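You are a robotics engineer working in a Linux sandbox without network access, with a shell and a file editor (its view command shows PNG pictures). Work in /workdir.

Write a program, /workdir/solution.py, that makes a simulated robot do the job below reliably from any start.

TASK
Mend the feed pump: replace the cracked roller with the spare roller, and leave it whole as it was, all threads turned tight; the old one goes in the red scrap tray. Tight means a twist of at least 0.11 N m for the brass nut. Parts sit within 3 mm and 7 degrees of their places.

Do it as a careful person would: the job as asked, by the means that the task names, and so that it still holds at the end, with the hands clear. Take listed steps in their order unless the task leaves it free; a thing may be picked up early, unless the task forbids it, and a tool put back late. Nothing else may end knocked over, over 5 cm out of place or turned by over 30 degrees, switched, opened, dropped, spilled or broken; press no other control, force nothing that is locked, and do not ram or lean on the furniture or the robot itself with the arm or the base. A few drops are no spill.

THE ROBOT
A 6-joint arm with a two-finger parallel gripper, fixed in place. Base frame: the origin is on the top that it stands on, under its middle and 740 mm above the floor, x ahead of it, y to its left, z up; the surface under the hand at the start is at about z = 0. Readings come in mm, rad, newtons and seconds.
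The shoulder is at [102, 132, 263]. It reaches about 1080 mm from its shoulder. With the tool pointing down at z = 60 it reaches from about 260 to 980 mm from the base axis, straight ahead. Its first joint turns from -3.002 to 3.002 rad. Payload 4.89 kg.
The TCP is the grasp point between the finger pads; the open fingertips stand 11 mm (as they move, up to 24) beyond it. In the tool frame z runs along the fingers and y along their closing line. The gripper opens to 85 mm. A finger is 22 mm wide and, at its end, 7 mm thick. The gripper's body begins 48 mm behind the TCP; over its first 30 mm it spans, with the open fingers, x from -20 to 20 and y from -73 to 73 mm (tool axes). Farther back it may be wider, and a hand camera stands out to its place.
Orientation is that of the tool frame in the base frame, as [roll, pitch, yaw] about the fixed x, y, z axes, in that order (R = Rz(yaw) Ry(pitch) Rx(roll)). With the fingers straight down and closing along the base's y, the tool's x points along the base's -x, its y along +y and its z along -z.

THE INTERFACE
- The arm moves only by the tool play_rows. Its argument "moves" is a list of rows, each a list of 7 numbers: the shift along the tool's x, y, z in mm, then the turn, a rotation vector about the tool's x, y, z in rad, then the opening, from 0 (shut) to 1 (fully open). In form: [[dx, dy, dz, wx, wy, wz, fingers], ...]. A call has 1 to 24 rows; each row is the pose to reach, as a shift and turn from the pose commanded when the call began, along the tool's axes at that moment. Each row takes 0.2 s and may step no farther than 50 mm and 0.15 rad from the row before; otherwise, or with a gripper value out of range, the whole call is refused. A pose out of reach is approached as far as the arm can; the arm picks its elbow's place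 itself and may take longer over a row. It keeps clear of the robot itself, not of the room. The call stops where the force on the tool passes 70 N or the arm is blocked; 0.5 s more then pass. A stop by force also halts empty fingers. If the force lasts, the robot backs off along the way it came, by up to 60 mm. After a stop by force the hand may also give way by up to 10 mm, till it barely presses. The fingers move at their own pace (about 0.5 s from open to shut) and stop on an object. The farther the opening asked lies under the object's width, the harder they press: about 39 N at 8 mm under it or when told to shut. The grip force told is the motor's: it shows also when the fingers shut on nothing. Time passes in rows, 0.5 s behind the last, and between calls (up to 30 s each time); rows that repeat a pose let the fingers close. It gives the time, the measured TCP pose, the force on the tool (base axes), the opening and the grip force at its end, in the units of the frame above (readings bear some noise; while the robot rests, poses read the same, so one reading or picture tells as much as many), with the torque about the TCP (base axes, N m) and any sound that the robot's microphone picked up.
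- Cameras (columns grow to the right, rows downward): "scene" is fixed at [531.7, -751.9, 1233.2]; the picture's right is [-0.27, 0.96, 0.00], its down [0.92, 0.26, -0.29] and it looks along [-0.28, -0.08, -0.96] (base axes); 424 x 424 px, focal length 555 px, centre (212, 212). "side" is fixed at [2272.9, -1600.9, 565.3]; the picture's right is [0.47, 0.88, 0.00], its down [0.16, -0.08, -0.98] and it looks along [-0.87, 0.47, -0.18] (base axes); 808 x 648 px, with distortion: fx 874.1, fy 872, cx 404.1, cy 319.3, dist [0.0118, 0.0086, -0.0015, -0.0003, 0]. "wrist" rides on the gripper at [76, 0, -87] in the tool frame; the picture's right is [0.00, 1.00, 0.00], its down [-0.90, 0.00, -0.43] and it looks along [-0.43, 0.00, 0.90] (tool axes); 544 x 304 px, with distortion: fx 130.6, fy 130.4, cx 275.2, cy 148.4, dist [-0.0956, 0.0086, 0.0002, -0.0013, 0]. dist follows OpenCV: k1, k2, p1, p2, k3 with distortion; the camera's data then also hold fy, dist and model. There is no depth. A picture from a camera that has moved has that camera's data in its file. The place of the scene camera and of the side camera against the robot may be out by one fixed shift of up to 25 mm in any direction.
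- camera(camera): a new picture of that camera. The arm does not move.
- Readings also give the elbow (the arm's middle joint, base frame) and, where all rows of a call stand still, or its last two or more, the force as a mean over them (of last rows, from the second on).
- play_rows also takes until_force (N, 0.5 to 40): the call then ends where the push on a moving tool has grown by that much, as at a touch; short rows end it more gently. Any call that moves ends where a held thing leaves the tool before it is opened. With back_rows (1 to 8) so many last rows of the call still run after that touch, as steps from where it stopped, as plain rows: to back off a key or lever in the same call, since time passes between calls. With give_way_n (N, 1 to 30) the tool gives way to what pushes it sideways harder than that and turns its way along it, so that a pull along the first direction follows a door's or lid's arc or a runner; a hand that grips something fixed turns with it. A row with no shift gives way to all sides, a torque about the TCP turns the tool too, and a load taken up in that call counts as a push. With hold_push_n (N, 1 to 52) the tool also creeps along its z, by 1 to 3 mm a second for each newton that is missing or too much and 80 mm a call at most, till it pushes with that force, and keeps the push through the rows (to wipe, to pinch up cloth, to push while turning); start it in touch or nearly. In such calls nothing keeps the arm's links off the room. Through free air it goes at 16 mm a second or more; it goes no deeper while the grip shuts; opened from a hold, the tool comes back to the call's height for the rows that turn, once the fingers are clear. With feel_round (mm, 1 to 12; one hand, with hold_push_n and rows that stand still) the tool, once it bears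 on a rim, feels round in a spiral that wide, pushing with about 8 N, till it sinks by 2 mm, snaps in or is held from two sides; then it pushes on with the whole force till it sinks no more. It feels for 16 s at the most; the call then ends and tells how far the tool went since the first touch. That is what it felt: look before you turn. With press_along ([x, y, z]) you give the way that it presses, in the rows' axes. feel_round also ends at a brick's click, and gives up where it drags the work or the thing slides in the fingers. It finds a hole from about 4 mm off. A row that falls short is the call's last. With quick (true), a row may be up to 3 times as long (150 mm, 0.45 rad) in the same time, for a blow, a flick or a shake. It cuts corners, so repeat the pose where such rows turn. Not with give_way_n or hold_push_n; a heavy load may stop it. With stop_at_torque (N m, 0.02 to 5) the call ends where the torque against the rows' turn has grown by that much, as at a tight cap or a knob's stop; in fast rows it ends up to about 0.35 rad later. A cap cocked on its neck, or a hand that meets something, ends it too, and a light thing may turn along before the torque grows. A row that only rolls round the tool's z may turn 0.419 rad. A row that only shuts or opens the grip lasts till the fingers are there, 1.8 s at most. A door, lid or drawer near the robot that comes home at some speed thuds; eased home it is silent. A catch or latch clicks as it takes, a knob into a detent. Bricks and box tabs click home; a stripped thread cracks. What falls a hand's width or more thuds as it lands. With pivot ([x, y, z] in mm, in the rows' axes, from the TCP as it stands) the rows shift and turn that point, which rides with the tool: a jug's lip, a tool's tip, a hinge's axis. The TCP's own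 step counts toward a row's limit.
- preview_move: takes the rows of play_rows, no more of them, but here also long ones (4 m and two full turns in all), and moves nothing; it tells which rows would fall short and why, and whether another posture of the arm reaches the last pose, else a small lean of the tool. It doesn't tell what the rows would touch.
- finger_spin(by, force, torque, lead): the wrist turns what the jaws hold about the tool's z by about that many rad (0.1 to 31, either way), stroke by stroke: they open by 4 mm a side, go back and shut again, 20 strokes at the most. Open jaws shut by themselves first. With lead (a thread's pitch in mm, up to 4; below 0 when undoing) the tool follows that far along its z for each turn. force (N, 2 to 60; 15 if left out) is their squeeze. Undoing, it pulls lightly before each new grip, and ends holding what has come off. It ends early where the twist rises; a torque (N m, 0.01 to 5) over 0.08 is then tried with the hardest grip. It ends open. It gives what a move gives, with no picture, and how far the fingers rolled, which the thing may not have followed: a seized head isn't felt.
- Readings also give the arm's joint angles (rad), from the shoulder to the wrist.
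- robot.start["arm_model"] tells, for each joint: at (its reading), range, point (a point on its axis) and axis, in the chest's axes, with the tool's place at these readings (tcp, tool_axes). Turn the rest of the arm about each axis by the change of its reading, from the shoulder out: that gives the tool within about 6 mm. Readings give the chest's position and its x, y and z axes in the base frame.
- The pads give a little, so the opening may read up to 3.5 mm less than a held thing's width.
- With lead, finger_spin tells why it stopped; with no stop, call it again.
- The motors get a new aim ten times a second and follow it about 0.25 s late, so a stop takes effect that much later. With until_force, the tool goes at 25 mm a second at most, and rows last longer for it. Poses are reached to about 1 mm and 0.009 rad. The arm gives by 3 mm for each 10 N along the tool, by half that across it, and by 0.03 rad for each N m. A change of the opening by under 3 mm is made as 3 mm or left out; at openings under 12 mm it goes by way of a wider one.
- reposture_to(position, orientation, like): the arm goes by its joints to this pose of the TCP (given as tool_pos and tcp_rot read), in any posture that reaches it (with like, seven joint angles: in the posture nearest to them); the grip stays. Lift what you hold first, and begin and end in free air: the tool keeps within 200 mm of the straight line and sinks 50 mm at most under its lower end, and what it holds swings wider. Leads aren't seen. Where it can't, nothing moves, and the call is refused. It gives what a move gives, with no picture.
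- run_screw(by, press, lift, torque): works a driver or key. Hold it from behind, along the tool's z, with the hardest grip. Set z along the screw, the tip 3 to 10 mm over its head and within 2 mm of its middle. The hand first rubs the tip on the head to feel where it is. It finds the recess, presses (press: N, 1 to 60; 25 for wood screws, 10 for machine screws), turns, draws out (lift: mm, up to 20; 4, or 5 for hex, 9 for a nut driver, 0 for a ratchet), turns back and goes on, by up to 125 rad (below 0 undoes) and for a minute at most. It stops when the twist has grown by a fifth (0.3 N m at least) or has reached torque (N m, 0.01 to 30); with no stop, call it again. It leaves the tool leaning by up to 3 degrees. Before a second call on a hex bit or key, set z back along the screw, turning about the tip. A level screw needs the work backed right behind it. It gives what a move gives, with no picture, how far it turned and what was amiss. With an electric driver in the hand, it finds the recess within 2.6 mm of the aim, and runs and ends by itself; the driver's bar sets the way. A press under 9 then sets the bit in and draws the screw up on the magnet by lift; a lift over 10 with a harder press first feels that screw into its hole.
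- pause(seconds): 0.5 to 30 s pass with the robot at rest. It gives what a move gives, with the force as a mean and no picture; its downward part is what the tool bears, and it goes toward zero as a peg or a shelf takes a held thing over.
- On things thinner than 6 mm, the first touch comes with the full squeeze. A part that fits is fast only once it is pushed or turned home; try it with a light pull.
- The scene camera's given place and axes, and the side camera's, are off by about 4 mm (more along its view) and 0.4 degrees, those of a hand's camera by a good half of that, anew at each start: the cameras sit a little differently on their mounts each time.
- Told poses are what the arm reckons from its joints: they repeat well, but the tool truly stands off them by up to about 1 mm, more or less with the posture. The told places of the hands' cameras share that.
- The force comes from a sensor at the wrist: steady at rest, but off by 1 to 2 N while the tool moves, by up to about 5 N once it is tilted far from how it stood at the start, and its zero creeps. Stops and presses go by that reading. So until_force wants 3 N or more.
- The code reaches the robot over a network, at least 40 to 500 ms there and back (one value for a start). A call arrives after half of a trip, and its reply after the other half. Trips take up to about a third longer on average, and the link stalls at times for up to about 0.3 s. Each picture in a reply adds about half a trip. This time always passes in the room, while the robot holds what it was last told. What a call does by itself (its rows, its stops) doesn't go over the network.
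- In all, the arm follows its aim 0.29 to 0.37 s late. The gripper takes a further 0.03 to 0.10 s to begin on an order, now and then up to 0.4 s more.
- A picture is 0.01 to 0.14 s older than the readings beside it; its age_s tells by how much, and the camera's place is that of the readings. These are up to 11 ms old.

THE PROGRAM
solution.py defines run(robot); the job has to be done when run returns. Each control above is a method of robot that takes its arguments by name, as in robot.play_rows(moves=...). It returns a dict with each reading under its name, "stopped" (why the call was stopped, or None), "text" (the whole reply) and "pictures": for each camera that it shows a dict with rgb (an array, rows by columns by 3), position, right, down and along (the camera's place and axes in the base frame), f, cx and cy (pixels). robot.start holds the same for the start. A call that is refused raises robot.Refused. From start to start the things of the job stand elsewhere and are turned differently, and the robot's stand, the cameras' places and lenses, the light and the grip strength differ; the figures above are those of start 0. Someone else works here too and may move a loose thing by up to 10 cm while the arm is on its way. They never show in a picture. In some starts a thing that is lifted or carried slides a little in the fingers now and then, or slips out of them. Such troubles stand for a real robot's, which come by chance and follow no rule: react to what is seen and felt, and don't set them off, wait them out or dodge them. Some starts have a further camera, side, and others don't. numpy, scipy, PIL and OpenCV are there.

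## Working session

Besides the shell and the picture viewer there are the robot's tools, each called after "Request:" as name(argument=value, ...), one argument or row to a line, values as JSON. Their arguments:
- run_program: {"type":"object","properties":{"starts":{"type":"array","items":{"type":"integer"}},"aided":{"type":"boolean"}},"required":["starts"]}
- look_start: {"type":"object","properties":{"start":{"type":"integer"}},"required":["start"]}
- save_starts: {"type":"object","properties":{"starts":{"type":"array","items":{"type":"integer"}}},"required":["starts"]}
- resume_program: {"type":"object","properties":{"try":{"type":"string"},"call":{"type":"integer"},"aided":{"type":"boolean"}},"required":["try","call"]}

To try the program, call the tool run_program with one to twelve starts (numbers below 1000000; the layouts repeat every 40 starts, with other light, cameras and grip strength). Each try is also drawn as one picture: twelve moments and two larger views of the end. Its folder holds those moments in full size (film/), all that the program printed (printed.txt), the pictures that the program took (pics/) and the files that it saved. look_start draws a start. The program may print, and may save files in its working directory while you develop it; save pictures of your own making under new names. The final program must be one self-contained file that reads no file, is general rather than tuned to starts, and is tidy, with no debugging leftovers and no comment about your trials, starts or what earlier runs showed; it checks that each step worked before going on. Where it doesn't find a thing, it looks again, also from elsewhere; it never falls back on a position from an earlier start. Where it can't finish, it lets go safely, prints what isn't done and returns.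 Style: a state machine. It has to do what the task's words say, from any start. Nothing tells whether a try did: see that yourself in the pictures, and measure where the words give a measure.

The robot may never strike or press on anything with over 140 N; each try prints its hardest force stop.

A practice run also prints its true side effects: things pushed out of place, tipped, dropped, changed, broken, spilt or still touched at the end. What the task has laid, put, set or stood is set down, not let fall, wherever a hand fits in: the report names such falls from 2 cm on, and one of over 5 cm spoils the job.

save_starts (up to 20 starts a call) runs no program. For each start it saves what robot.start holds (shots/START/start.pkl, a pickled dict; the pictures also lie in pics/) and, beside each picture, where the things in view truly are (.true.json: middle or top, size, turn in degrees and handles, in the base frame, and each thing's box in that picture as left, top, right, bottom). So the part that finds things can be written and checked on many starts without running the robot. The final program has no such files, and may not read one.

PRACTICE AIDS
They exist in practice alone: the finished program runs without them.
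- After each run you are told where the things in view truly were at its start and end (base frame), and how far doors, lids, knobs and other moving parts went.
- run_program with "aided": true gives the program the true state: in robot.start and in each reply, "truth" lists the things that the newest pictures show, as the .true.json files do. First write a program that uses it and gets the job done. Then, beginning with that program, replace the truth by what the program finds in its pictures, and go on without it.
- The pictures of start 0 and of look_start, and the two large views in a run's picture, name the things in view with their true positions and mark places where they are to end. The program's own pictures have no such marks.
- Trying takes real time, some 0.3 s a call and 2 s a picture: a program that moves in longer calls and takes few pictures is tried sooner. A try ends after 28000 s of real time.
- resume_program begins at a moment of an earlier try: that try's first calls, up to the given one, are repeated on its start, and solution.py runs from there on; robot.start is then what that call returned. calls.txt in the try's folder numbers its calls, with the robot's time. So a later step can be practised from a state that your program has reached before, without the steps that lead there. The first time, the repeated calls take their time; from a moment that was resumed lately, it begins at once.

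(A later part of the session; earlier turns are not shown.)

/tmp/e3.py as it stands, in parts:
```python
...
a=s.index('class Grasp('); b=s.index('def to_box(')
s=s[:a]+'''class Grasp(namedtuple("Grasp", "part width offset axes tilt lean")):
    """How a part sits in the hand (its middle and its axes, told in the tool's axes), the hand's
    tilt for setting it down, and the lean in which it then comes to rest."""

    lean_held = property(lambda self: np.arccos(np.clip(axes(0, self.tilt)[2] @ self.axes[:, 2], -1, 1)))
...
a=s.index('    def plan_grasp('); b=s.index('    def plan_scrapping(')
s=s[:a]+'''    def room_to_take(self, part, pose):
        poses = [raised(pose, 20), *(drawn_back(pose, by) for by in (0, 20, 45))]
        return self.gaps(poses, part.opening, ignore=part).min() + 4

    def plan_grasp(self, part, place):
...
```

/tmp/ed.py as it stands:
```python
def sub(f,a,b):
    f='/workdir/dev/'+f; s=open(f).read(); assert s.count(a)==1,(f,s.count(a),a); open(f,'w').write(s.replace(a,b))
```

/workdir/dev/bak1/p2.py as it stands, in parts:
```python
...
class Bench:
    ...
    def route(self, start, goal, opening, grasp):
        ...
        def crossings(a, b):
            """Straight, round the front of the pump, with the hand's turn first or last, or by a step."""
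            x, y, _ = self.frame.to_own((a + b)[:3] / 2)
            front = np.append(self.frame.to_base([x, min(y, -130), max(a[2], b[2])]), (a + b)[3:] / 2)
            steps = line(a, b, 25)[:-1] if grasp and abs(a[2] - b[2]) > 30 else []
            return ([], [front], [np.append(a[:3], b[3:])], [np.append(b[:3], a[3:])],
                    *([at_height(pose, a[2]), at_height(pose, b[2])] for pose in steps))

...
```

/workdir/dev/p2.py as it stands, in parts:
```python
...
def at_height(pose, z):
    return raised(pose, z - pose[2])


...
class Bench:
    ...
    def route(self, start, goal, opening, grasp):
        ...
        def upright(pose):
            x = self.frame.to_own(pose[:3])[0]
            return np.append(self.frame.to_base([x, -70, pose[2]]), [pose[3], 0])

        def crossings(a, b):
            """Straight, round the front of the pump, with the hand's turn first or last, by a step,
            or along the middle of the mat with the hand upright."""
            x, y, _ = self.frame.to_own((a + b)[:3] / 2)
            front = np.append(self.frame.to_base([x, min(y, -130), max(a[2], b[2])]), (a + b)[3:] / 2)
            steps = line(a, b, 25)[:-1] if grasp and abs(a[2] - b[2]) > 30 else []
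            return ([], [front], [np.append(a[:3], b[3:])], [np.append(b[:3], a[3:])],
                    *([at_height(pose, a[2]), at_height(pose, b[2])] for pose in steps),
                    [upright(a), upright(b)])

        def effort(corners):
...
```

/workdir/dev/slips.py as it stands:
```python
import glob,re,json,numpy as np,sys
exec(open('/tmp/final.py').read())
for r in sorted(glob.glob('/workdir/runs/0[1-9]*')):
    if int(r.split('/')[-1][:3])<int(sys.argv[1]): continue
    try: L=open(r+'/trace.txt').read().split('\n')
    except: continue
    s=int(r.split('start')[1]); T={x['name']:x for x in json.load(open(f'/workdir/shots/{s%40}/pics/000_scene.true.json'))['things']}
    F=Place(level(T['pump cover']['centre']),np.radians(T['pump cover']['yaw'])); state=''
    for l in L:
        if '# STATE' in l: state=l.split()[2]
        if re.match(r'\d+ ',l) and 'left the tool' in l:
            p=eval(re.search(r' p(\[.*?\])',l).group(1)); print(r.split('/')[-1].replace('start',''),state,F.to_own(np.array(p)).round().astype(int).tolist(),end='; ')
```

```bash
cd /workdir && cat dev/p3.py
```

```text
# ---------------------------------------------------------------------------- the job

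class State(Enum):
    SURVEY = "find the pump, the tray and the spare roller"
    CALIBRATE = "measure the wrist camera's mount"
    REMOVE_COVER = "take the cover off"
    REMOVE_NUT = "unscrew the brass nut"
    REMOVE_RETAINER = "lift the retainer off"
    SCRAP_ROLLER = "put the cracked roller in the scrap tray"
    FIT_ROLLER = "fit the spare roller"
    FIT_RETAINER = "put the retainer back"
    FIT_NUT = "screw the brass nut on tight"
    FIT_COVER = "press the cover home"
    WITHDRAW = "take the hand clear"
    RECOVER = "free the hand and look round again"
    GIVE_UP = "let go safely"
    DONE = "nothing"


STEPS = [state for state in State if state not in (State.RECOVER, State.GIVE_UP)]
HIGH = 340.0
VANTAGES = ((0, 16, HIGH), (-190, -30, 220), (190, -10, 220), (0, -110, 220))
NUDGES = ((0, 0), (1.8, 0), (-1.8, 0), (0, 1.8), (0, -1.8))
FINE, ROUGH = 10.0, 28.0  # how far a part's height may be out, before and after a mishap
TIGHTENING_TORQUE = 0.18  # some of it is lost in the fingers; 0.11 N m has to reach the nut


def above_head(pose):
    return at_height(pose, max(pose[2] + 32, STUD_TOP + 42))


class Job:
    """Each state has a method of its name, which may be begun again after a Trouble."""

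    TRIES = 5

    def __init__(self, robot):
        self.robot, self.arm = robot, Arm(robot)
        self.mount, self.mat_tint, self.bench = NO_CORRECTION, None, None
        self.grasp = None  # what the hand holds
        self.in_doubt = None  # the loose part that was being handled
        self.pin = 0  # the one that bore the cracked roller

    def run(self):
        state, step, troubles = STEPS[0], 0, 0
        while state is not State.DONE:
            try:
                getattr(self, state.name.lower())()
            except (Trouble, self.robot.Refused) as trouble:
                print(f"Could not {state.value}: {trouble}")
                troubles += 1
                if state is State.GIVE_UP:
                    break
                state = State.RECOVER if troubles < self.TRIES else State.GIVE_UP
                continue
            if state is State.GIVE_UP:
                break
            if state is not State.RECOVER:
                step, troubles = step + 1, 0
            state = STEPS[step]
        left = [state.value for state in STEPS[step:-1]]
        print("Not done: " + "; ".join(left) if left else "The pump is mended.")

    # ------------------------------------------------------------------------ states

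    def survey(self):
        self.arm.grip(COVER.opening)
        self.bench = Bench(self.find_pump())
        self.look_round()
        self.search(SPARE)

    def calibrate(self):
        """The cover's knob, seen from all sides, tells how the camera sits on the hand."""
        knob, sightings = self.sight(COVER), []
        from_above = [(turn, CAMERA_SIDE) for turn in (-QUARTER, 0, QUARTER)]
        for turn, back in from_above + [(turn, 0) for turn in (1.1, 0, -1.2, -2.4)]:
            yaw = self.bench.facing + turn
            self.travel(tool_pose(knob.point + about_z(yaw) @ [-back, 0, 52], yaw))
            view = self.look()
            seen = match(view, COVER, knob, 8)
            if seen.sure and seen.colour > 0.75:  # glare on the cover spoils a view
                sightings.append((view.picture, view.project(seen.place.point), seen.place.point))
        if len(sightings) < 5:
            raise Trouble("the knob is not seen from all sides")
        mount, misfit = solve_mount(sightings, COVER.seat)
        if misfit > 0.8:
            raise Trouble("the views of the knob do not agree")
        self.mount = mount

    def remove_cover(self):
        if COVER in self.bench.fitted:
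            self.take(COVER, self.sight(COVER))
            self.lift_out()
            self.park()

    def remove_nut(self):
        if NUT in self.bench.fitted:
            self.take(NUT, self.sight(NUT))
            self.unscrew()
            self.lift_out()
            self.park()

    def remove_retainer(self):
        if RETAINER in self.bench.fitted:
            self.take(RETAINER, self.sight(RETAINER))
            self.lift_out()
            self.park()

    def scrap_roller(self):
        bench = self.bench
        if CRACKED in bench.fitted:
            view = self.look_down(level(bench.pump.point, CRACKED.seat))
            rings = bench.pump.to_base(PINS[:, None] + 6.5 * circle(12) + (CRACKED.seat + ROLLER.high) * UP)
            self.pin = view.colour_at(CRACKED.colour, rings).mean(1).argmax()
            self.sight(self.rotor())
            self.take(CRACKED, self.seat(CRACKED))
            self.lift_out()
        elif bench.past_tray(self.locate(CRACKED).point) > 0:
            self.fetch(CRACKED)
        if self.grasp:
            bench.tray = spot_tray(self.look_down(bench.tray, 70), bench.tray, 200)
            self.set_down(bench.plan_scrapping(self.grasp))
        if bench.past_tray(self.locate(CRACKED).point) > 0:
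            raise Trouble("the cracked roller is not in the tray")

    def fit_roller(self):
        if SPARE not in self.bench.fitted:
            self.sight(self.rotor())
            self.fetch(SPARE, slant=0.35)
            self.insert(force=20, slack=7)
            self.leave_fitted()
        self.check_fitted(SPARE)

    def fit_retainer(self):
        if RETAINER not in self.bench.fitted:
            self.sight(self.rotor())
            self.fetch(RETAINER)
            self.check_grasp()
            self.insert(force=20, slack=4.2)
            self.leave_fitted()
        self.check_fitted(RETAINER)

    def fit_nut(self):
        arm, begun = self.arm, NUT in self.bench.fitted
        if begun:
            on_stud = self.sight(NUT)
            self.take(NUT, on_stud._replace(point=on_stud.point + THREAD / 2 * UP))
        else:
            self.sight(RETAINER)
            self.fetch(NUT)
            self.insert(force=6, slack=THREAD + 3)
        top = arm.position[2]
        self.screw_down()
        if not any(arm.tighten(TIGHTENING_TORQUE) for _ in range(10)):
            raise Trouble("the nut does not come tight")
        jammed = not begun and top - arm.position[2] < THREAD / 2
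        self.leave_fitted()
        if jammed:
            self.remove_nut()
            raise Trouble("the nut jammed above its seat")
        self.check_fitted(NUT)

    def fit_cover(self):
        arm = self.arm
        if COVER in self.bench.fitted:
            self.take(COVER, self.sight(COVER))
        else:
            self.sight(NUT)
            self.fetch(COVER)
            arm.heard = ""
            self.insert(force=8, slack=7)
        for force in (30, 50, 50):
            if "snap" not in arm.heard:
                arm.press(force)
        if "snap" not in arm.heard:
            raise Trouble("the cover does not snap home")
        self.leave_fitted()
        self.check_fitted(COVER)

    def withdraw(self):
        self.travel(self.bench.viewpoint(self.bench.pump.point, 280, self.arm.opening, None))

    def recover(self):
        self.free_hand()
        if not self.bench:
            return
        bench, part = self.bench, self.in_doubt
        bench.pump = fit_pump(self.look_round(), bench.pump) or self.find_pump()
        if part and part not in bench.loose and self.in_seat(part):
            bench.fitted.add(part)
        elif part:
            bench.fitted.discard(part)
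            if bench.floor(self.locate(part).point) >= BODY_TOP:
                self.pick_up(part)
                self.park(ROUGH)

    def give_up(self):
        try:
            self.free_hand()
        except Trouble:
            self.arm.lower(at_height(self.arm.pose, TIP + 2), 5)
            self.arm.grip(COVER.opening)
        self.arm.move(raised(self.arm.pose, 50))

    # ------------------------------------------------------------------------ looking

    def picture(self, camera):
        return self.robot.camera(camera=camera)["pictures"][camera]

    def look(self):
        return View(self.picture("wrist"), self.mount, self.mat_tint)

    def look_down(self, point, height=45.0):
        self.travel(self.bench.viewpoint(point, height, self.arm.width, self.grasp))
        return self.look()

    def look_from_high(self, point):
        """Swing round the shoulder, above everything on the bench, till the camera is over a point."""
        arm = self.arm
        arm.move(at_height(arm.pose, max(HIGH, arm.pose[2])))
        start, goal = bearing(arm.pose), bearing(point)
        radius = min(apart(point, SHOULDER) + 60, 820)
        for angle in np.linspace(start, goal, 2 + int(abs(goal - start) / 0.8))[1:]:
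            arm.move(tool_pose(level(SHOULDER, HIGH) + about_z(angle) @ [radius, 0, 0], angle + np.pi))
        return self.look()

    def find_pump(self):
        def spots():
            scene = self.picture("scene")
            for tint in (MAT_TINT, None):
                yield from spot_pump(View(scene, mat_tint=tint))[:2]
            for angle in (-1.4, -0.9, -0.4, 0.1, 0.6):
                yield from spot_pump(self.look_from_high(SHOULDER + about_z(angle) @ [760, 0, 0]))[:1]

        for spot in spots():
            view = self.look_from_high(spot)
            for point in spot_pump(view)[:2]:
                pump = apart(point, spot) < 150 and fit_pump(view, Place(point, bearing(point) + QUARTER))
                if pump:
                    self.mat_tint = view.mat_tint
                    return pump
        raise Trouble("the pump is not to be seen")

    def look_round(self):
        """A view of the whole mat, which shows where the tray and the nearest card stand."""
        bench = self.bench
        view = self.look_down(bench.frame.to_base(VANTAGES[0]), 0)
        bench.tray = spot_tray(view, bench.frame.to_base([200, -60, 0]), 260)
        bench.measure_card(view)
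        return view

    def search(self, part):
        """Look closely at each likely spot, as seen from one side after the other."""
        bench, tried = self.bench, []
        bench.loose.pop(part, None)
        for vantage in VANTAGES:
            view = self.look_down(bench.frame.to_base(vantage), 0)
            spots = bench.likely_spots(view, part, hand_spheres(self.arm.pose, self.arm.width))
            for spot in [spot for spot in spots if all(apart(spot, other) > 6 for other in tried)][:4]:
                tried.append(spot)
                with contextlib.suppress(NoRoom):
                    if self.measure(part, spot, 80, 12):
                        return bench.loose[part]
        raise Trouble(f"the {part.name} is not to be seen")

    def measure(self, part, point, height, reach):
        """Look down on a point from a height; tells whether the part is there, and notes its place."""
        floor = self.bench.floor(point)
        seen = match_loose(self.look_down(level(point, floor + part.rest()), height), part, point, floor, reach)
        if seen.sure:
            self.bench.loose[part] = seen.place
        return seen.sure

    def locate(self, part):
        """Measure a loose part where it was last seen; search for it if it is not there."""
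        loose = self.bench.loose
        return loose[part] if part in loose and self.measure(part, loose[part].point, 45, 8) else self.search(part)

    def seat(self, part):
        pump = self.bench.pump
        if part in (CRACKED, SPARE):
            return Place(pump.to_base(PINS[self.pin] + part.seat * UP), pump.yaw + self.pin * THIRD)
        return Place(level(pump.point, part.seat), pump.yaw)

    def rotor(self):
        return rollers_on([pin for pin in range(3) if pin != self.pin or SPARE in self.bench.fitted])

    def sight(self, part):
        """Look straight down on a part on the pump's axis, and take the pump's place from it."""
        guess = self.seat(part)
        seen = match(self.look_down(guess.point), part, guess, 12, 0.2 if part.symmetry else 0)
        if not seen.sure:
            raise Trouble(f"the {part.name} is not to be seen in the pump")
        self.bench.pump = Place(level(seen.place.point), seen.place.yaw)
        return seen.place

    def in_seat(self, part):
        view = self.look_down(level(self.bench.pump.point, part.seat), 40 + part.rest() / 2)
        return match(view, part, self.seat(part), 6).sure

    def check_fitted(self, part):
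        if not self.in_seat(part):
            raise Trouble(f"the {part.name} is not to be seen in its seat")
        self.in_doubt = None

    def check_grasp(self):
        """See how far the held part has turned in the fingers."""
        part, pose = self.grasp.part, self.over_seat()
        self.travel(raised(pose, 10))
        expected = self.grasp.place(np.append(self.arm.position, self.arm.pose[3:]))
        seen = match(self.look(), part, expected, 5, 0.2, PLUMB)
        self.grasp = self.grasp._replace(axes=self.grasp.axes @ about_z(seen.place.yaw - expected.yaw))

    # ------------------------------------------------------------------------ handling

    def travel(self, goal):
        for corner in self.bench.route(self.arm.pose, goal, self.arm.width, self.grasp):
            self.arm.move(corner)

    def holds(self, grasp):
        return not self.arm.opening and -13 < self.arm.width - grasp.width < 6

    def take(self, part, place, plan=None, slack=0.0):
        """Grip a part, after a last look from just above it; the fingers may end short by slack."""
        arm = self.arm
        grasp, pose = plan or grasp_of(part, place, place.yaw + QUARTER)
        arm.grip(part.opening)
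        self.travel(above_head(pose) if part in self.bench.fitted else drawn_back(pose, 32 + slack))
        if not slack:
            seen = match(self.look(), part, place, 6)
            if not seen.sure or apart(seen.place.point, place.point) > 5:
                raise Trouble(f"the {part.name} is no longer where it was seen")
        arm.align(drawn_back(pose, 18 + slack))
        if arm.lower(pose, 6, 3) and arm.pose[2] > pose[2] + slack:
            raise Trouble(f"the fingers met something on their way to the {part.name}")
        arm.grip(0)
        if not self.holds(grasp):
            raise Trouble(f"the fingers did not close on the {part.name}")
        self.grasp = grasp

    def pick_up(self, part):
        """Lift a loose part from where it was just measured; tells whether it stood well there."""
        bench, place = self.bench, self.bench.loose[part]
        awkward = place.lean or bench.floor(place.point) >= BODY_TOP
        self.take(part, place, bench.plan_grasp(part, place), FINE if place.lean else ROUGH if awkward else 0)
        del bench.loose[part]
        self.arm.move(raised(self.arm.pose, 20), 10)
        return not awkward

    def fetch(self, part, slant=0.0):
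        """Pick up a loose part. If it has fallen over, lies on the pump or takes more than this
        slant of the hand, it is first stood where it is easier to get at."""
        self.in_doubt = part
        self.locate(part)
        for _ in range(6):
            if self.pick_up(part) and 0 <= self.grasp.tilt <= slant or part is CRACKED:
                return
            self.park(ROUGH)
        raise Trouble(f"the {part.name} cannot be taken from above")

    def unscrew(self):
        arm = self.arm
        for _ in range(12):
            arm.roll_to(-WRIST_ROLL, PITCH)
            if not arm.tug():
                return
            arm.grip(NUT.opening)
            arm.roll_to(WRIST_ROLL)
            arm.grip(0)
        raise Trouble("the nut does not come off")

    def screw_down(self):
        """Find the start of the thread under a light push, then run the nut most of the way down."""
        arm = self.arm
        arm.follow([raised(arm.pose, -1.5)] * 3)
        arm.roll_to(-WRIST_ROLL)
        for _ in range(3):
            stopped = arm.roll_to(WRIST_ROLL, PITCH, stop_at_torque=0.12)
            if arm.tug():
                break
            arm.roll_to(-WRIST_ROLL, PITCH / 2)
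        else:
            self.bench.fitted.discard(NUT)
            raise Trouble("the nut does not take the thread")
        self.bench.fitted.add(NUT)
        for _ in range(5):
            if stopped:
                break
            arm.grip(NUT.opening)
            arm.roll_to(-WRIST_ROLL)
            arm.grip(0)
            stopped = arm.roll_to(WRIST_ROLL, PITCH, stop_at_torque=0.12)

    def lift_out(self):
        arm, part = self.arm, self.grasp.part
        seated = arm.pose
        stopped = arm.follow(line(seated, raised(seated, 30), 2 if part is COVER else 4))
        if not stopped and arm.push < -8:
            arm.move(seated, 2)
            raise Trouble(f"the {part.name} sticks")
        self.bench.fitted.remove(part)
        self.in_doubt = part
        if stopped:
            raise Trouble(f"the {part.name} was lost ({stopped})")
        arm.move(at_height(seated, max(arm.pose[2], self.over_seat()[2] + 10)), 12)
        arm.move(raised(self.over_seat(), 10))

    def over_seat(self):
        """The pose in which the held part hangs over its seat, clear of its pin or the stud."""
        part, seat = self.grasp.part, self.seat(self.grasp.part)
        yaw = seat.yaw + QUARTER
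        if part.symmetry:
            yaw += wrap(seat.yaw - self.grasp.place(self.grasp.pose(seat.point, yaw)).yaw, part.symmetry)
        top = PIN_TOP if part in (CRACKED, SPARE) else STUD_TOP
        return self.grasp.pose(level(seat.point, top + 8 + part.rest()), yaw)

    def insert(self, force, slack):
        """Lower the held part till it bears within slack of its seat; if it catches, try beside."""
        arm, part, over = self.arm, self.grasp.part, self.over_seat()
        seated = over[2] + part.seat - self.grasp.place(over).point[2]
        self.travel(raised(over, 10))
        for x, y in NUDGES:
            arm.align(over + np.append(about_z(over[3]) @ [x, y, 0], [0, 0]))
            arm.lower(at_height(arm.pose, seated - 4 - 0.6 * force), force)
            height = arm.position[2] - seated
            if -3 < height < slack:
                return
            arm.move(at_height(arm.pose, over[2] + 8), 8)
            if height < 0:
                break
        raise Trouble(f"the {part.name} does not go into its seat")

    def leave_fitted(self):
        arm, part, self.grasp = self.arm, self.grasp.part, None
        self.bench.fitted.add(part)
        arm.grip(part.opening)
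        arm.move(above_head(arm.pose), 12)

    def set_down(self, pose, doubt=FINE):
        """Lower the held part till it bears, and let go. A retainer that comes down on its edge
        is first drawn over towards its underside."""
        arm, grasp = self.arm, self.grasp
        self.travel(raised(pose, doubt + 10))
        arm.move(raised(pose, doubt), 10)
        touched = arm.lower(raised(pose, -doubt), 4, 1.5)
        if touched and grasp.part is RETAINER and grasp.lean_held > grasp.lean + 1:
            arm.drag(36, 10)
        self.bench.loose[grasp.part], self.grasp = grasp.place(arm.pose), None
        arm.grip(grasp.part.opening)
        arm.move(drawn_back(arm.pose, doubt + 22), 12)
        if not touched:
            raise Trouble(f"the {grasp.part.name} was not felt to touch down")

    def park(self, doubt=FINE):
        part = self.grasp.part
        self.set_down(self.bench.plan_parking(self.grasp, self.arm.pose), doubt)
        self.locate(part)

    def free_hand(self):
        """Leave what is fast in the pump, set down what is loose, and rise."""
        arm, grasp = self.arm, self.grasp
        arm.adopt_reading()
        if grasp and self.holds(grasp) and grasp.part not in self.bench.fitted:
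            if apart(arm.pose, self.bench.pump.point) < HEAD_RADIUS:
                arm.move(at_height(arm.pose, max(arm.pose[2], self.over_seat()[2] + 10)), 6)
            self.set_down(self.bench.plan_parking(grasp, arm.pose), ROUGH)
        else:
            self.grasp = None
            if not arm.opening:
                arm.grip(max(arm.width + 10, SPARE.opening))
            if self.bench and apart(arm.pose, self.bench.pump.point) < HEAD_RADIUS:
                arm.move(above_head(arm.pose), 12)
            elif arm.pose[2] < 110:
                arm.move(drawn_back(arm.pose, 32), 12)


def run(robot):
    Job(robot).run()
```

```bash
cd /workdir && cat /tmp/ed.py; cat dev/dropcover.py; cat dev/drop.py; cat dev/hooks.py; cat dev/logged.py; cat /tmp/ce.py; ls runs | tail -30
```

```text
def sub(f,a,b):
    f='/workdir/dev/'+f; s=open(f).read(); assert s.count(a)==1,(f,s.count(a),a); open(f,'w').write(s.replace(a,b))

# forced drops, in the high part of a carry
import pickle as _pickle
_rng = np.random.default_rng()
_D = dict(job=None, count={}, total=0)
P_ROW, PER_PART, ONLY = 0.3, 3, (NUT, RETAINER, CRACKED, SPARE)
Job.TRIES = 7; NEAR, FAR = 8, 999
_init = Job.__init__
def _new_init(self, robot): _init(self, robot); _D['job'] = self
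Job.__init__ = _new_init
_follow = Arm.follow
def _dropping(self, poses, **options):
    job = _D['job']; g = job.grasp
    import sys
    names = []; f = sys._getframe(1)
    while f: names.append(f.f_code.co_name); f = f.f_back
    if g is not None and not self.opening and not options and 'travel' in names and 'take' not in names and g.part in ONLY and _D['count'].get(g.part.name, 0) < PER_PART:
        before = self.pose
        for k, p in enumerate(poses[:20]):
            q = g.place(p).point; step = np.linalg.norm((p - before)[:3]); before = p
            if q[2] - g.part.rest() > 50 and NEAR < apart(q, job.seat(g.part).point) < FAR and not g.tilt and _rng.random() < P_ROW * step / 40:
                _D['count'][g.part.name] = _D['count'].get(g.part.name, 0) + 1; origin, tool = self.aim
                ps = (poses + poses[-1:] * 3)[:k + 3]
                rows = [[*map(float, [*(p[:3] - origin) @ tool, *Rotation.from_matrix(tool.T @ axes(*p[3:])).as_rotvec()]), 0.0 if i < k + (k > 0 and _rng.random() < .5) else (self.width + 4) / 85] for i, p in enumerate(ps)]
                self.reading = self.robot.play_rows(moves=rows); self.adopt_reading()
                self.reading = self.robot.play_rows(moves=[[0] * 7] * 2)
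                self.robot.note('DROP', g.part.name.replace(' ', '_'), job.bench.frame.to_own(q).round())
                return 'the held thing left the tool'
    return _follow(self, poses, **options)
Arm.follow = _dropping
P_ROW, PER_PART, ONLY, NEAR, FAR = 0.45, 4, (COVER,), 40, 135
STEPS[:] = [State.SURVEY, State.CALIBRATE] + [State.REMOVE_COVER, State.FIT_COVER] * 3 + [State.WITHDRAW, State.DONE]

# forced drops, in the high part of a carry
import pickle as _pickle
_rng = np.random.default_rng()
_D = dict(job=None, count={}, total=0)
P_ROW, PER_PART, ONLY = 0.3, 3, (NUT, RETAINER, CRACKED, SPARE)
Job.TRIES = 7; NEAR, FAR = 8, 999
_init = Job.__init__
def _new_init(self, robot): _init(self, robot); _D['job'] = self
Job.__init__ = _new_init
_follow = Arm.follow
def _dropping(self, poses, **options):
    job = _D['job']; g = job.grasp
    import sys
    names = []; f = sys._getframe(1)
    while f: names.append(f.f_code.co_name); f = f.f_back
    if g is not None and not self.opening and not options and 'travel' in names and 'take' not in names and g.part in ONLY and _D['count'].get(g.part.name, 0) < PER_PART:
        before = self.pose
        for k, p in enumerate(poses[:20]):
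            q = g.place(p).point; step = np.linalg.norm((p - before)[:3]); before = p
            if q[2] - g.part.rest() > 50 and NEAR < apart(q, job.seat(g.part).point) < FAR and not g.tilt and _rng.random() < P_ROW * step / 40:
                _D['count'][g.part.name] = _D['count'].get(g.part.name, 0) + 1; origin, tool = self.aim
                ps = (poses + poses[-1:] * 3)[:k + 3]
                rows = [[*map(float, [*(p[:3] - origin) @ tool, *Rotation.from_matrix(tool.T @ axes(*p[3:])).as_rotvec()]), 0.0 if i < k + (k > 0 and _rng.random() < .5) else (self.width + 4) / 85] for i, p in enumerate(ps)]
                self.reading = self.robot.play_rows(moves=rows); self.adopt_reading()
                self.reading = self.robot.play_rows(moves=[[0] * 7] * 2)
                self.robot.note('DROP', g.part.name.replace(' ', '_'), job.bench.frame.to_own(q).round())
                return 'the held thing left the tool'
    return _follow(self, poses, **options)
Arm.follow = _dropping

_match = match
_R = [None]; _OFFSET = [0]
def match(view, part, guess, reach, swing=0.0, ways=LEVEL):
    seen = _match(view, part, guess, reach, swing, ways)
    robot = _R[0]
    import sys
    who = sys._getframe(1).f_code.co_name
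    if who == 'fit': who = sys._getframe(4).f_code.co_name + f'{guess.lean:.1f}'
    name = {'cover': 'pump cover', 'retainer': 'roller retainer'}.get(part.name, part.name)
    err = ''
    T = robot.truth
    if T:
        if 'axis' not in robot.__dict__: robot.axis = (np.array(T['pump cover']['centre'], float), np.radians(T['pump cover']['yaw']))
        yaw0 = robot.axis[1]
        if name == 'rotor': c, y = level(robot.axis[0], 77), yaw0
        elif name in T and 'centre' in T[name]:
            c, y = np.array(T[name]['centre'], float), np.radians(T[name]['yaw'])
            if name == 'roller retainer': c = c + about_z(y) @ [0, 5.75, 0] * (T[name].get('tilt', 0) < 9)
            if name == 'pump cover': c = c + 35.5 * seen.place.axes[:, 2]
        else: c = None
        if c is not None:
            err = f"err {np.round((seen.place.point - c) @ about_z(yaw0), 1).tolist()}"
            if T.get(name, {}).get('tilt', 0) > 3: err += f" T{T[name]['tilt']}"
            elif part.symmetry: err += f" yaw {np.degrees(wrap(seen.place.yaw - y, part.symmetry)):.1f}"
    robot.note('M', who, part.name.replace(' ', '_'), f"e{seen.edge:.2f} c{seen.colour:.2f} d{np.round(seen.place.point - guess.point, 1).tolist()}", err)
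    return seen

_solve = solve_mount
def solve_mount(s, h):
    r = _solve(s, h); _R[0].note('MOUNT', r[0][:3], np.degrees(r[0][3:]), float(r[1])); return r

def _wrap_state(name):
    fn = getattr(Job, name)
    def call(self, *a, **k):
        self.robot.note('STATE' if name.upper() in State.__members__ else '>', name, *[getattr(x, 'name', '') for x in a[:1]]); self.robot.tag = name
        try: return fn(self, *a, **k)
        except Trouble as t:
            if name.upper() in State.__members__: self.robot.note('TROUBLE', str(t))
            raise
    setattr(Job, name, call)
for _n in [s.name.lower() for s in State if s is not State.DONE] + ['search', 'take', 'insert', 'set_down', 'pick_up']: _wrap_state(_n)

def run(robot):
    _R[0] = robot = Logged(robot)
    Job(robot).run()

_recover = Job.recover
def _saving_recover(self):
    b = self.bench
    if b:
        import sys
        f = sys._getframe(1)
        P = lambda p: [np.asarray(p.point).tolist(), float(p.yaw), float(p[2])]
        _json.dump(dict(time=self.robot.last['time_s'], step=f.f_locals.get('step', 0) + _OFFSET[0] * (f.f_code.co_name == 'run' and 'job' not in f.f_locals), mount=self.mount.tolist(), tint=self.mat_tint.tolist(), pin=int(self.pin),
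                        doubt=self.in_doubt and self.in_doubt.name, frame=P(b.frame), pump=P(b.pump), tray=None if b.tray is None else b.tray.tolist(), foot=float(b.card_foot),
                        fitted=[p.name for p in b.fitted], loose={p.name: P(q) for p, q in b.loose.items()}, opening=self.arm.opening), open(f'state_{self.robot.n}.json', 'w'))
    _recover(self)
Job.recover = _saving_recover

import json as _json
class Logged:
    """practice only: traces all calls"""
    def __init__(s, robot):
        s._r = robot; s.start = robot.start; s.Refused = robot.Refused; s.n = 0; s.tag = ''; s.last = robot.start
        s.truth = {x['name']: x for x in robot.start.get('truth', [])}
        s.f = open('trace.txt', 'w'); s.g = open('shots.jsonl', 'w')
    def note(s, *a):
        s.f.write('   # ' + ' '.join(str(np.round(x, 2).tolist()) if isinstance(x, (np.ndarray, float, np.floating)) else str(x) for x in a) + '\n'); s.f.flush()
    def __getattr__(s, name):
        fn = getattr(s._r, name)
        def call(**kw):
            r = fn(**kw); s.n += 1
            now = {x['name']: x for x in r.get('truth', [])}
            s.truth.update(now)
            if 'tool_pos' in r: s.last = r
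            if name == 'camera':
                s.g.write(_json.dumps(dict(n=s.n, tag=s.tag, cam=kw['camera'], truth=list(now.values()), tool_pos=list(s.last['tool_pos']), tcp_rot=list(s.last['tcp_rot']), width=s.last['width']), default=lambda o: np.asarray(o).tolist()) + '\n'); s.g.flush()
                s.f.write(f'{s.n} PIC {s.tag}\n')
            elif 'tool_pos' in r:
                o = {k: v for k, v in kw.items() if k != 'moves'}
                near = ''
                R = Rotation.from_euler('xyz', r['tcp_rot']).as_matrix()
                for k in ('pump cover', 'brass nut', 'roller retainer', 'cracked roller', 'spare roller'):
                    if k in now and 'centre' in now[k]:
                        q = R.T @ (np.array(now[k]['centre']) - r['tool_pos'])
                        if np.hypot(q[0], q[1]) < 12 and abs(q[2]) < (62 if k == 'pump cover' else 30): near += f" {k.split()[0 if 'roller' in k[5:] else 1][:3]}{np.round(q,1).tolist()}y{now[k]['yaw']:.0f}t{now[k].get('tilt')}"
                snd = r.get('sound') or r.get('sounds') or ''
                s.f.write(f"{s.n} {name[:4]}{len(kw.get('moves', []))} {o or ''} t{r['time_s']:.0f} p{list(r['tool_pos'])} F{list(r.get('mean force', r['force']))} Tz{r['wrist_torque'][2]} w{r['width']} J{r['joint angles'][-1]} T{np.arccos(min(1,-R[2,2])):.2f}{near} {snd} {(r['stopped'] or '')[:90]}\n")
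                extra = set(r) - {'stopped','text','time_s','tool_pos','tcp_rot','force','wrist_torque','width','grip_force','joint angles','elbow','mean force','pictures','truth','chest position','chest axes',"joints allow a turn about the tool's z of"} - {k for k in r if k.startswith('stopped in')}
                if extra: s.f.write('      ' + str({k: r[k] for k in extra}) + '\n')
            s.f.flush()
            return r
        return call
import sys,pickle,time; sys.path.insert(0,'/workdir/dev')
from data import *
exec(open('/workdir/dev/p1.py').read())
out=pickle.load(open('/tmp/cov.pkl','rb')); cnt={}; rng=np.random.default_rng(0)
half=int(sys.argv[1]); k=0
for o in out:
    v=Camera(o['pic'],o['m']); key=(o['id'].split(':')[0],o['tilt'])
    if cnt.get(key,0)>=(2 if o['tilt']>40 else 1) or apart(v.eye,o['c'])>130 or v.eye[2]>320 or o['tool'][2]<115 or abs(o['rot'][1])>.1 or abs(abs(o['rot'][0])-3.14)>.1 or apart(o['tool'],o['c'])<30: continue
    if o['tilt']==0 and key[0][:3]=='015' and key[0][-1] not in '048': continue
    cnt[key]=cnt.get(key,0)+1; k+=1
    if k%2!=half: continue
    v=View(o['pic'],o['m'],o['tint']); lean=min((0,*COVER.leans),key=lambda l:abs(l-np.radians(o['tilt']))); dark=v.likeness('black')
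    def sc(y):
        p=Place(o['c'],y,lean); p=p._replace(point=p.to_base([0,0,35.5])); return lookup(dark,v.project(p.point+outline(COVER,p,v.eye)[2])).mean(),p
    p=max((sc(y) for y in np.arange(0,6.28,.03)),key=lambda t:t[0])[1]; floor=0 if o['c'][2]<60 else ROTOR_TOP
    point=p.point+[*rng.uniform(-4,4,2),0]; res=[]; t0=time.time()
    for l in (0.0,*COVER.leans):
        z=floor+COVER.rest(l); g=Place(v.eye+(point-v.eye)*(z-v.eye[2])/(point[2]-v.eye[2]),0.,l)
        s=match(v,COVER,g,10,np.pi if l%np.pi else 0); res.append(f"{'*' if l==lean else ' '}{s.edge:.2f}/{s.colour:.2f}={s.score:.2f}"+(f" d{apart(s.place.to_base([0,0,-35.5]),o['c']):.0f}" if l==lean else ''))
    print(f"{o['id']:12s} t{o['tilt']:<3} {apart(v.eye,o['c']):3.0f} z{v.eye[2]:.0f}",*res,f'{time.time()-t0:.0f}s'.replace('0.','.'),flush=True)
018_start16
018_start17
018_start18
018_start19
018_start20
018_start21
018_start22
018_start23
018_start24
019_start1001
019_start1003
019_start1005
019_start1025
019_start1027
019_start1029
019_start1031
019_start1032
019_start1034
019_start1036
019_start1037
019_start1039
020_start21
021_start0
021_start10
021_start11
021_start2
021_start3
021_start6
021_start7
021_start9
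```

```bash
cd /workdir && python3 - <<'E'
exec(open('/tmp/ed.py').read())
sub('p2.py','''            """Straight, round the front of the pump, with the hand's turn first or last, by a step,
            or along the middle of the mat with the hand upright."""''','''            """Straight, round the front of the pump, with the hand's turn first or last, or by a step.
            A leaning hand may also stand up and go along the middle of the mat."""''')
sub('p2.py','''            return ([], [front], [np.append(a[:3], b[3:])], [np.append(b[:3], a[3:])],
                    *([at_height(pose, a[2]), at_height(pose, b[2])] for pose in steps),
                    [upright(a), upright(b)])
''','''            yield from ([], [front], [np.append(a[:3], b[3:])], [np.append(b[:3], a[3:])])
            yield from ([at_height(pose, a[2]), at_height(pose, b[2])] for pose in steps)
            if max(abs(a[4]), abs(b[4])) > 0.1:
                yield [upright(a), upright(b)]
''')
E
for s in 0 2 3 6 7 9 10 11; do echo == $s; python3 dev/k.py 021_start$s cover | head -40; done 2>&1 | cut -c1-170 | head -150
```

```text
== 0
0  <42 DROP cover [-30.0, -70.0, 198.0]> <42 arm stopped on its way (the held t>
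45 h[-4,-56,340] [202,-218,51]t90
47 h[-2,-75,212]  eat:.25/.30
49 h[-3,-55,340] 
51 h[135,-61,159]  0.0:.07/.56 1.6:.13/.44 2.7:.06/.58 3.1:.07/.35
53 h[113,-86,159]  0.0:.13/.97 1.6:.30/.67 2.7:.11/1.00 3.1:.10/.74
55 h[-2,-75,156]  ght:.59/1.00
57 h[114,-86,124]  0.0:.24/.81 1.6:.25/.65 2.7:.10/.95 3.1:.11/.83 PICK
60 h[187,-151,132]  ake:.07/.62 <60 cover is no longer where it was se>
62 h[-4,-56,339] 
64 h[115,-64,123]  0.0:.22/.81 1.6:.27/.66 2.7:.15/.93 3.1:.09/.90
66 h[-2,-75,155]  ght:.58/1.00
68 h[115,-59,124]  0.0:.20/.79 1.6:.27/.65 2.7:.10/.77 3.1:.12/.68 PICK
71 h[191,-145,131]  ake:.13/.91 <71 cover is no longer where it was se>
73 h[-3,-55,340] 
75 h[116,-107,123]  0.0:.10/.72 1.6:.13/.40 2.7:.06/.30 3.1:.06/.19
77 h[-3,-55,340] 
79 h[135,-60,158]  0.0:.07/.58 1.6:.13/.39 2.7:.09/.60 3.1:.08/.39
81 h[112,-86,158]  0.0:.23/.89 1.6:.29/.67 2.7:.09/.87 3.1:.12/.72
83 h[-3,-74,156]  ght:.55/1.00
85 h[114,-67,123]  0.0:.22/.82 1.6:.24/.65 2.7:.12/.91 3.1:.12/.77 PICK
88 h[191,-146,131]  ake:.12/.93 <88 cover is no longer where it was se>
90 h[-4,-56,339] 
92 h[115,-59,123]  0.0:.22/.79 1.6:.28/.67 2.7:.12/.80 3.1:.12/.69
94 h[-2,-74,155]  ght:.54/1.00
96 h[115,-107,123]  0.0:.07/.65 1.6:.14/.38 2.7:.06/.28 3.1:.08/.14
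98 h[-4,-57,340] 
100 h[137,-60,159]  0.0:.06/.63 1.6:.13/.33 2.7:.10/.31 3.1:.06/.21
102 h[112,-88,158]  0.0:.22/.92 1.6:.32/.69 2.7:.10/.86 3.1:.11/.79 PICK
106 h[183,-156,130]  ake:.07/.38 <106 cover is no longer where it was se>
108 h[-4,-56,340] 
110 h[114,-68,123]  0.0:.22/.80 1.6:.27/.65 2.7:.13/.91 3.1:.09/.85
112 h[-2,-75,155]  ght:.58/1.00
114 h[115,-60,124]  0.0:.18/.82 1.6:.26/.64 2.7:.13/.79 3.1:.12/.71 PICK <114 TROUBLE there is no room for the a>
116 h[-4,-55,339] 
118 h[114,-86,123]  0.0:.23/.85 1.6:.25/.67 2.7:.12/.89 3.1:.10/.86
120 h[-3,-74,155]  ght:.53/1.00
122 h[115,-64,123]  0.0:.20/.81 1.6:.25/.65 2.7:.14/.92 3.1:.09/.82 PICK
125 h[192,-145,131]  ake:.12/.86 <125 cover is no longer where it was se>
127 h[-4,-56,340] 
== 2
2  <40 DROP cover [2.0, -70.0, 210.0]> <40 arm stopped on its way (the held t>
43 h[-2,-55,340] [7,-337,51]t89
45 h[-2,-73,213]  eat:.25/.41
47 h[-2,-56,340] 
49 h[-25,-88,226]  0.0:.25/.84 1.6:.11/.88 2.7:.16/.81 3.1:.15/.87 PICK <54 fingers did not close on the cover>
58 h[-2,-56,339] 
60 h[-23,-88,191]  0.0:.21/.83 1.6:.11/.80 2.7:.16/.82 3.1:.19/.93 PICK <65 fingers did not close on the cover>
69 h[-2,-56,340] 
71 h[-23,-90,191]  0.0:.28/.71 1.6:.18/.84 2.7:.13/.87 3.1:.16/.93 PICK <76 fingers did not close on the cover>
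80 h[-2,-56,340] 
82 h[-23,-90,191]  0.0:.28/.74 1.6:.17/.82 2.7:.21/.76 3.1:.20/.77 PICK <87 fingers did not close on the cover>
91 h[-3,-56,339] 
93 h[-23,-91,190]  0.0:.27/.66 1.6:.13/.83 2.7:.22/.80 3.1:.21/.78 PICK <99 fingers did not close on the cover>
103 h[-2,-55,340] 
105 h[-23,-89,191]  0.0:.27/.69 1.6:.15/.80 2.7:.20/.66 3.1:.13/.94 PICK <110 fingers did not close on the cover>
== 3
3  <42 DROP cover [-68.0, -70.0, 186.0]> <42 arm stopped on its way (the held t>
45 h[-3,-61,341] [-139,-174,43]t156
47 h[-1,-75,213]  eat:.24/.36
49 h[-4,-61,340] 
51 h[-152,-185,159]  0.0:.27/.00 1.6:.16/.00 2.7:.27/.00 3.1:.13/.00
53 h[-138,-166,160]  0.0:.30/.00 1.6:.16/.10 2.7:.25/.13 3.1:.19/.00
55 h[150,-138,158]  0.0:.07/.00 1.6:.13/.00 2.7:.12/.00 3.1:.10/.00
57 h[-128,-191,159]  0.0:.31/.00 1.6:.20/.00 2.7:.22/.00 3.1:.20/.00
59 h[-194,-108,220] 
61 h[-12,-82,225]  0.0:.31/.74 1.6:.23/.58 2.7:.18/.75 3.1:.18/.91 PICK <66 fingers did not close on the cover>
70 h[-4,-60,340] 
72 h[-18,-88,190]  0.0:.22/.83 1.6:.15/.93 2.7:.19/.96 3.1:.14/.96 PICK <77 fingers did not close on the cover>
81 h[-4,-61,340] 
83 h[-20,-90,190]  0.0:.29/.83 1.6:.13/.90 2.7:.17/.96 3.1:.20/.95 PICK <89 fingers did not close on the cover>
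93 h[-3,-61,340] 
95 h[-19,-91,190]  0.0:.32/.77 1.6:.12/.91 2.7:.16/.97 3.1:.16/.91 PICK <100 fingers did not close on the cover>
104 h[-4,-61,341] 
106 h[-20,-90,190]  0.0:.19/.78 1.6:.13/.92 2.7:.17/.95 3.1:.17/.95 PICK SET_ <121 cover was not felt to touch down>
124 h[-3,-60,339] [-141,-211,43]t156
126 h[-103,-201,124]  0.0:.05/.00 1.6:.10/.00 2.7:.09/.00 3.1:.05/.00
128 h[-3,-60,339] 
130 h[0,-54,225]  0.0:.30/.66 1.6:.14/.92 2.7:.23/.84 3.1:.19/.97 PICK <136 fingers did not close on the cover>
== 6
6  <41 DROP cover [-70.0, -70.0, 186.0]> <41 arm stopped on its way (the held t>
44 h[-3,-62,340] [-127,-212,43]t156
46 h[-5,-74,212]  eat:.22/.40
48 h[-3,-62,340] 
50 h[164,-142,158]  0.0:.15/.00 1.6:.09/.00 2.7:.09/.00 3.1:.09/.00
52 h[-32,-14,158]  0.0:.07/.89 1.6:.11/.56 2.7:.11/.91 3.1:.09/.88
54 h[-5,-14,158]  0.0:.11/.94 1.6:.20/.88 2.7:.12/.92 3.1:.09/.92
56 h[-5,-74,155]  ght:.57/1.00
58 h[-6,-6,163]  0.0:.11/.93 1.6:.14/.89 2.7:.10/.93 3.1:.08/.96
60 h[-3,-62,339] 
62 h[168,-142,157]  0.0:.14/.00 1.6:.11/.00 2.7:.08/.00 3.1:.10/.00
64 h[-3,-16,212]  0.0:.07/.95 1.6:.19/.67 2.7:.10/.92 3.1:.09/.95 PICK <64 TROUBLE there is no room for the a>
67 h[-3,-61,339] 
69 h[-3,-5,223]  0.0:.11/.95 1.6:.13/.98 2.7:.07/.93 3.1:.11/.96
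71 h[-4,-62,340] 
73 h[166,-142,158]  0.0:.15/.00 1.6:.10/.00 2.7:.08/.00 3.1:.12/.00
75 h[-31,-90,226]  0.0:.26/.80 1.6:.13/.70 2.7:.17/.74 3.1:.14/.92 PICK <80 fingers did not close on the cover>
84 h[-3,-62,340] 
86 h[-26,-89,191]  0.0:.28/.70 1.6:.15/.80 2.7:.21/.71 3.1:.12/.94 PICK <91 fingers did not close on the cover>
95 h[-3,-61,340] [-127,-211,43]t156
97 h[-25,-87,190]  0.0:.18/.64 1.6:.15/.73 2.7:.18/.85 3.1:.10/.87 PICK SET_ <109 DROP cover [-110.0, -17.0, 196.0]> <109 arm stopped on its way (the held t> SET_ <111 DR
121 h[-3,-63,338] 
123 h[-324,-114,124]  0.0:.08/.00 1.6:.09/.00 2.7:.06/.00 3.1:.07/.00
125 h[-3,-63,339] 
127 h[-31,-91,224]  0.0:.21/.73 1.6:.10/.71 2.7:.17/.82 3.1:.15/.81 PICK <132 fingers did not close on the cover>
== 7
7  <40 DROP cover [-68.0, -13.0, 210.0]> <40 arm stopped on its way (the held t>
43 h[-1,-55,341] [-24,-1,113]t20
45 h[1,-74,214]  eat:.21/.41
47 h[-2,-55,340] 
49 h[-40,-90,213]  0.0:.33/1.00 1.6:.13/1.00 2.7:.15/1.00 3.1:.11/1.00 PICK (55 touch [-36,-7,166]) SET_ <59 DROP cover [-70.0, -15.0, 173.0]> <59 arm stopped on its way 
62 h[-1,-54,339] [-418,62,51]t90
64 h[0,-75,213]  eat:.26/.33
66 h[-1,-55,340] 
68 h[-1,-51,226]  0.0:.19/.71 1.6:.11/.89 2.7:.20/.86 3.1:.17/.98 PICK <68 TROUBLE there is no room for the a>
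70 h[-1,-54,340] 
72 h[-2,-55,190]  0.0:.27/.60 1.6:.13/.93 2.7:.17/.96 3.1:.14/1.00 PICK <80 fingers did not close on the cover>
84 h[-1,-54,340] 
86 h[-2,-52,191]  0.0:.30/.57 1.6:.16/.87 2.7:.17/.92 3.1:.15/1.00 PICK <92 fingers did not close on the cover>
96 h[-3,-54,340] 
98 h[3,-52,191]  0.0:.37/.60 1.6:.17/.88 2.7:.19/.96 3.1:.16/1.00 PICK <103 fingers did not close on the cover>
107 h[-2,-54,340] 
109 h[0,-51,190]  0.0:.32/.57 1.6:.14/.91 2.7:.21/.95 3.1:.14/1.00 PICK <114 fingers did not close on the cover>
== 9
9  <111 DROP cover [-67.0, -9.0, 210.0]> <111 arm stopped on its way (the held t>
115 h[-2,-60,340] [-355,23,51]t90
117 h[-4,-74,212]  eat:.24/.31
119 h[-2,-59,339] 
121 h[-361,-54,158]  0.0:.10/.18 1.6:.08/.22 2.7:.10/.23 3.1:.08/.15
123 h[-324,-55,158]  0.0:.15/.83 1.6:.25/.95 2.7:.18/.89 3.1:.15/1.00
125 h[-3,-74,155]  ght:.54/1.00
127 h[-322,-56,163]  0.0:.14/.85 1.6:.26/.94 2.7:.18/.85 3.1:.14/1.00 PICK SET_ (142 touch [-239,-39,113])
147 h[-242,-113,123] [-173,-49,43]t0 0.0:.11/.00 1.6:.11/.00 2.7:.09/.00 3.1:.07/.00
149 h[-1,-58,340] 
151 h[-189,-128,159]  0.0:.54/1.00 1.6:.11/.80 2.7:.09/1.00 3.1:.06/.99 PICK
154 h[-174,-48,130]  ake:.28/1.00 (159 slip [-174,-48,119]) <159 arm stopped on its way (stopped in>
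162 h[-3,-58,340] [-174,-49,43]t0
164 h[-3,-74,213]  eat:.26/.29
166 h[-3,-59,340] 
168 h[-189,-128,158]  0.0:.53/1.00 1.6:.11/.87 2.7:.11/1.00 3.1:.10/.96
170 h[-2,-73,156]  ght:.54/1.00
172 h[-175,-125,123]  0.0:.36/1.00 1.6:.08/1.00 2.7:.12/1.00 3.1:.13/1.00 PICK
175 h[-174,-48,130]  ake:.28/1.00 <182 DROP cover [-107.0, -32.0, 165.0]> <182 arm stopped on its way (the held t>
185 h[-1,-58,340] [-125,-31,43]t0
187 h[-2,-74,212]  eat:.26/.31
189 h[-2,-58,340] 
191 h[-153,-116,158]  0.0:.10/.00 1.6:.13/.00 2.7:.08/.23 3.1:.08/.00
193 h[-136,-110,158]  0.0:.48/1.00 1.6:.11/.97 2.7:.13/.99 3.1:.13/1.00
195 h[-2,-73,155]  ght:.56/1.00
```

```bash
cd /workdir && python3 dev/slips.py 10 2>&1 | cut -c1-200 | tail -30; cat dev/data.py; cat dev/pv.py
```

```text
010_44  [1, -86, 159]; 013_28 fit_cover [40, -41, 231]; 013_33 scrap_roller [0, -23, 129]; 013_8 fit_roller [-53, 6, 167]; 015_100 remove_cover [0, -1, 170]; 015_100 remove_cover [0, -1, 230]; 015_103
import json,glob,numpy as np,cv2
def load(run,tags=None):
    out=[]
    files=sorted([f[:-4] for f in glob.glob(run+'/pics/*.png') if '/000_' not in f],key=lambda f:int(f.split('/')[-1].split('_')[0]))
    for l,f in zip(open(run+'/shots.jsonl'),files):
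        d=json.loads(l)
        if tags and d['tag'] not in tags: continue
        p=json.load(open(f+'.json')); p['rgb']=cv2.imread(f+'.png')[...,::-1].copy()
        d['pic']=p; d['T']={x['name']:x for x in d['truth']}; d['run']=run; out.append(d)
    return out
RUNS=[r for r in sorted(glob.glob('/workdir/runs/010_*')) if '67' not in r]+['/workdir/runs/009_start1','/workdir/runs/009_start3']
def sheet(ims,cols,out):
    h=max(i.shape[0] for i in ims); w=max(i.shape[1] for i in ims)
    M=np.zeros((h*((len(ims)+cols-1)//cols),w*cols,3),np.uint8)
    for k,i in enumerate(ims): M[h*(k//cols):h*(k//cols)+i.shape[0],w*(k%cols):w*(k%cols)+i.shape[1]]=i
    cv2.imwrite(out,M[...,::-1])
import re
def mount_of(run):
    m=re.findall(r'# MOUNT (\[.*?\]) (\[.*?\])',open(run+'/trace.txt').read())
    return np.array(eval(m[-1][0])+list(np.radians(eval(m[-1][1])))) if m else None
import sys; sys.path.insert(0,'/workdir/dev')
from data import *
# pv.py run:call ... -> /tmp/a.png
ims=[]
for a in sys.argv[1:]:
    r,n=a.split(':'); d=min(load('/workdir/runs/'+r),key=lambda d:abs(d['n']-int(n)))
    im=cv2.resize(d['pic']['rgb'][20:240,135:415],None,fx=1.6,fy=1.6,interpolation=cv2.INTER_CUBIC); cv2.putText(im,a,(5,15),0,0.5,(255,0,0),1); ims.append(im)
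sheet(ims,4,'/tmp/a.png')
```

```bash
cd /workdir && cat dev/slips.py; grep -h "stopped in\|left the tool\|slip" runs/0{10,11,12,13,14,15,16,17,19}_*/trace.txt | grep -v "^   #" | cut -c1-60,150-330 | head -30; python3 dev/pv.py 021_start0:53 021_start0:57 021_start2:49 021_start3:51 021_start3:61 021_start6:54 021_start7:49 021_start7:72
```

```text
import glob,re,json,numpy as np,sys
exec(open('/tmp/final.py').read())
for r in sorted(glob.glob('/workdir/runs/0[1-9]*')):
    if int(r.split('/')[-1][:3])<int(sys.argv[1]): continue
    try: L=open(r+'/trace.txt').read().split('\n')
    except: continue
    s=int(r.split('start')[1]); T={x['name']:x for x in json.load(open(f'/workdir/shots/{s%40}/pics/000_scene.true.json'))['things']}
    F=Place(level(T['pump cover']['centre']),np.radians(T['pump cover']['yaw'])); state=''
    for l in L:
        if '# STATE' in l: state=l.split()[2]
        if re.match(r'\d+ ',l) and 'left the tool' in l:
            p=eval(re.search(r' p(\[.*?\])',l).group(1)); print(r.split('/')[-1].replace('start',''),state,F.to_own(np.array(p)).round().astype(int).tolist(),end='; ')
26 play12 {'until_force': 3} t38 p[364.4, -820.1, 98.0] F[-0n the tool changed by as much as was asked; the commanded po
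      {'stopped in row 11': "the force on the tool changed be tool got", "joints allow a turn about the tool's z of": [2.793, -3.142]}
89 play12 {'until_force': 3} t162 p[95.0, -880.0, 26.6] F[0.ce on the tool changed by as much as was asked; the commanded po
      {'stopped in row 11': "the force on the tool changed be tool got", "joints allow a turn about the tool's z of": [3.142, -2.793]}
115 play12 {'until_force': 3} t195 p[-45.6, -829.7, 33.6] F[ce on the tool changed by as much as was asked; the commanded po
      {'stopped in row 11': "the force on the tool changed be tool got", "joints allow a turn about the tool's z of": [3.316, -2.618]}
148 play12 {'until_force': 3} t240 p[470.0, -774.2, 34.0] F[e on the tool changed by as much as was asked; the commanded po
      {"joints allow a turn about the tool's z of": [2.618,  commanded pose now lies on the row's line, as far along as the tool got"}
239 play18 {'until_force': 6} t380 p[215.2, -760.1, 135.9] Force on the tool changed by as much as was asked; the commanded po
      {'stopped in row 13': "the force on the tool changed be tool got", "joints allow a turn about the tool's z of": [5.76, -0.175]}
247 play15 {'stop_at_torque': 0.06} t400 p[215.7, -759.6, 13: the torque grew by the amount asked; the commanded pose is now the measu
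      {'stopped in row 3': 'the torque grew by the amount as of": [5.061, -0.873]}
312 play10 {'until_force': 5} t497 p[216.0, -758.7, 156.0] Frce on the tool changed by as much as was asked; the commanded po
      {"joints allow a turn about the tool's z of": [2.967,  commanded pose now lies on the row's line, as far along as the tool got"}
24 play12 {'until_force': 3} t34 p[414.9, -769.6, 97.9] F[-0on the tool changed by as much as was asked; the commanded po
      {'stopped in row 11': "the force on the tool changed be tool got", "joints allow a turn about the tool's z of": [2.793, -3.316]}
86 play12 {'until_force': 3} t155 p[114.9, -769.4, 26.5] F[-rce on the tool changed by as much as was asked; the commanded po
      {'stopped in row 11': "the force on the tool changed be tool got", "joints allow a turn about the tool's z of": [3.142, -2.967]}
112 play12 {'until_force': 3} t188 p[145.0, -829.5, 32.9] F[orce on the tool changed by as much as was asked; the commanded po
      {'stopped in row 11': "the force on the tool changed be tool got", "joints allow a turn about the tool's z of": [2.967, -2.967]}
146 play12 {'until_force': 3} t231 p[519.9, -725.6, 34.3] F[ on the tool changed by as much as was asked; the commanded po
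      {'stopped in row 10': "the force on the tool changed be tool got", "joints allow a turn about the tool's z of": [2.618, -3.316]}
204 play24 {'until_force': 20} t314 p[265.8, -710.7, 126.2] orce on the tool changed by as much as was asked; the commanded po
      {'stopped in row 24': "the force on the tool changed be tool got", "joints allow a turn about the tool's z of": [2.967, -2.967]}
229 play18 {'until_force': 6} t349 p[266.0, -708.2, 138.9] Fce on the tool changed by as much as was asked; the commanded po
      {'stopped in row 10': "the force on the tool changed be tool got", "joints allow a turn about the tool's z of": [5.76, -0.175]}
257 play24 {'stop_at_torque': 0.06} t440 p[264.8, -710.3, 1317: the torque grew by the amount asked; the commanded pose is now the meas
      {'stopped in row 17': 'the torque grew by the amount az of": [1.92, -4.014]}
324 play10 {'until_force': 5} t541 p[265.2, -710.6, 155.8] Frce on the tool changed by as much as was asked; the commanded po
      {'stopped in row 10': "the force on the tool changed be tool got", "joints allow a turn about the tool's z of": [2.967, -3.142]}grep: runs/016_*/trace.txt: No such file or directory
```

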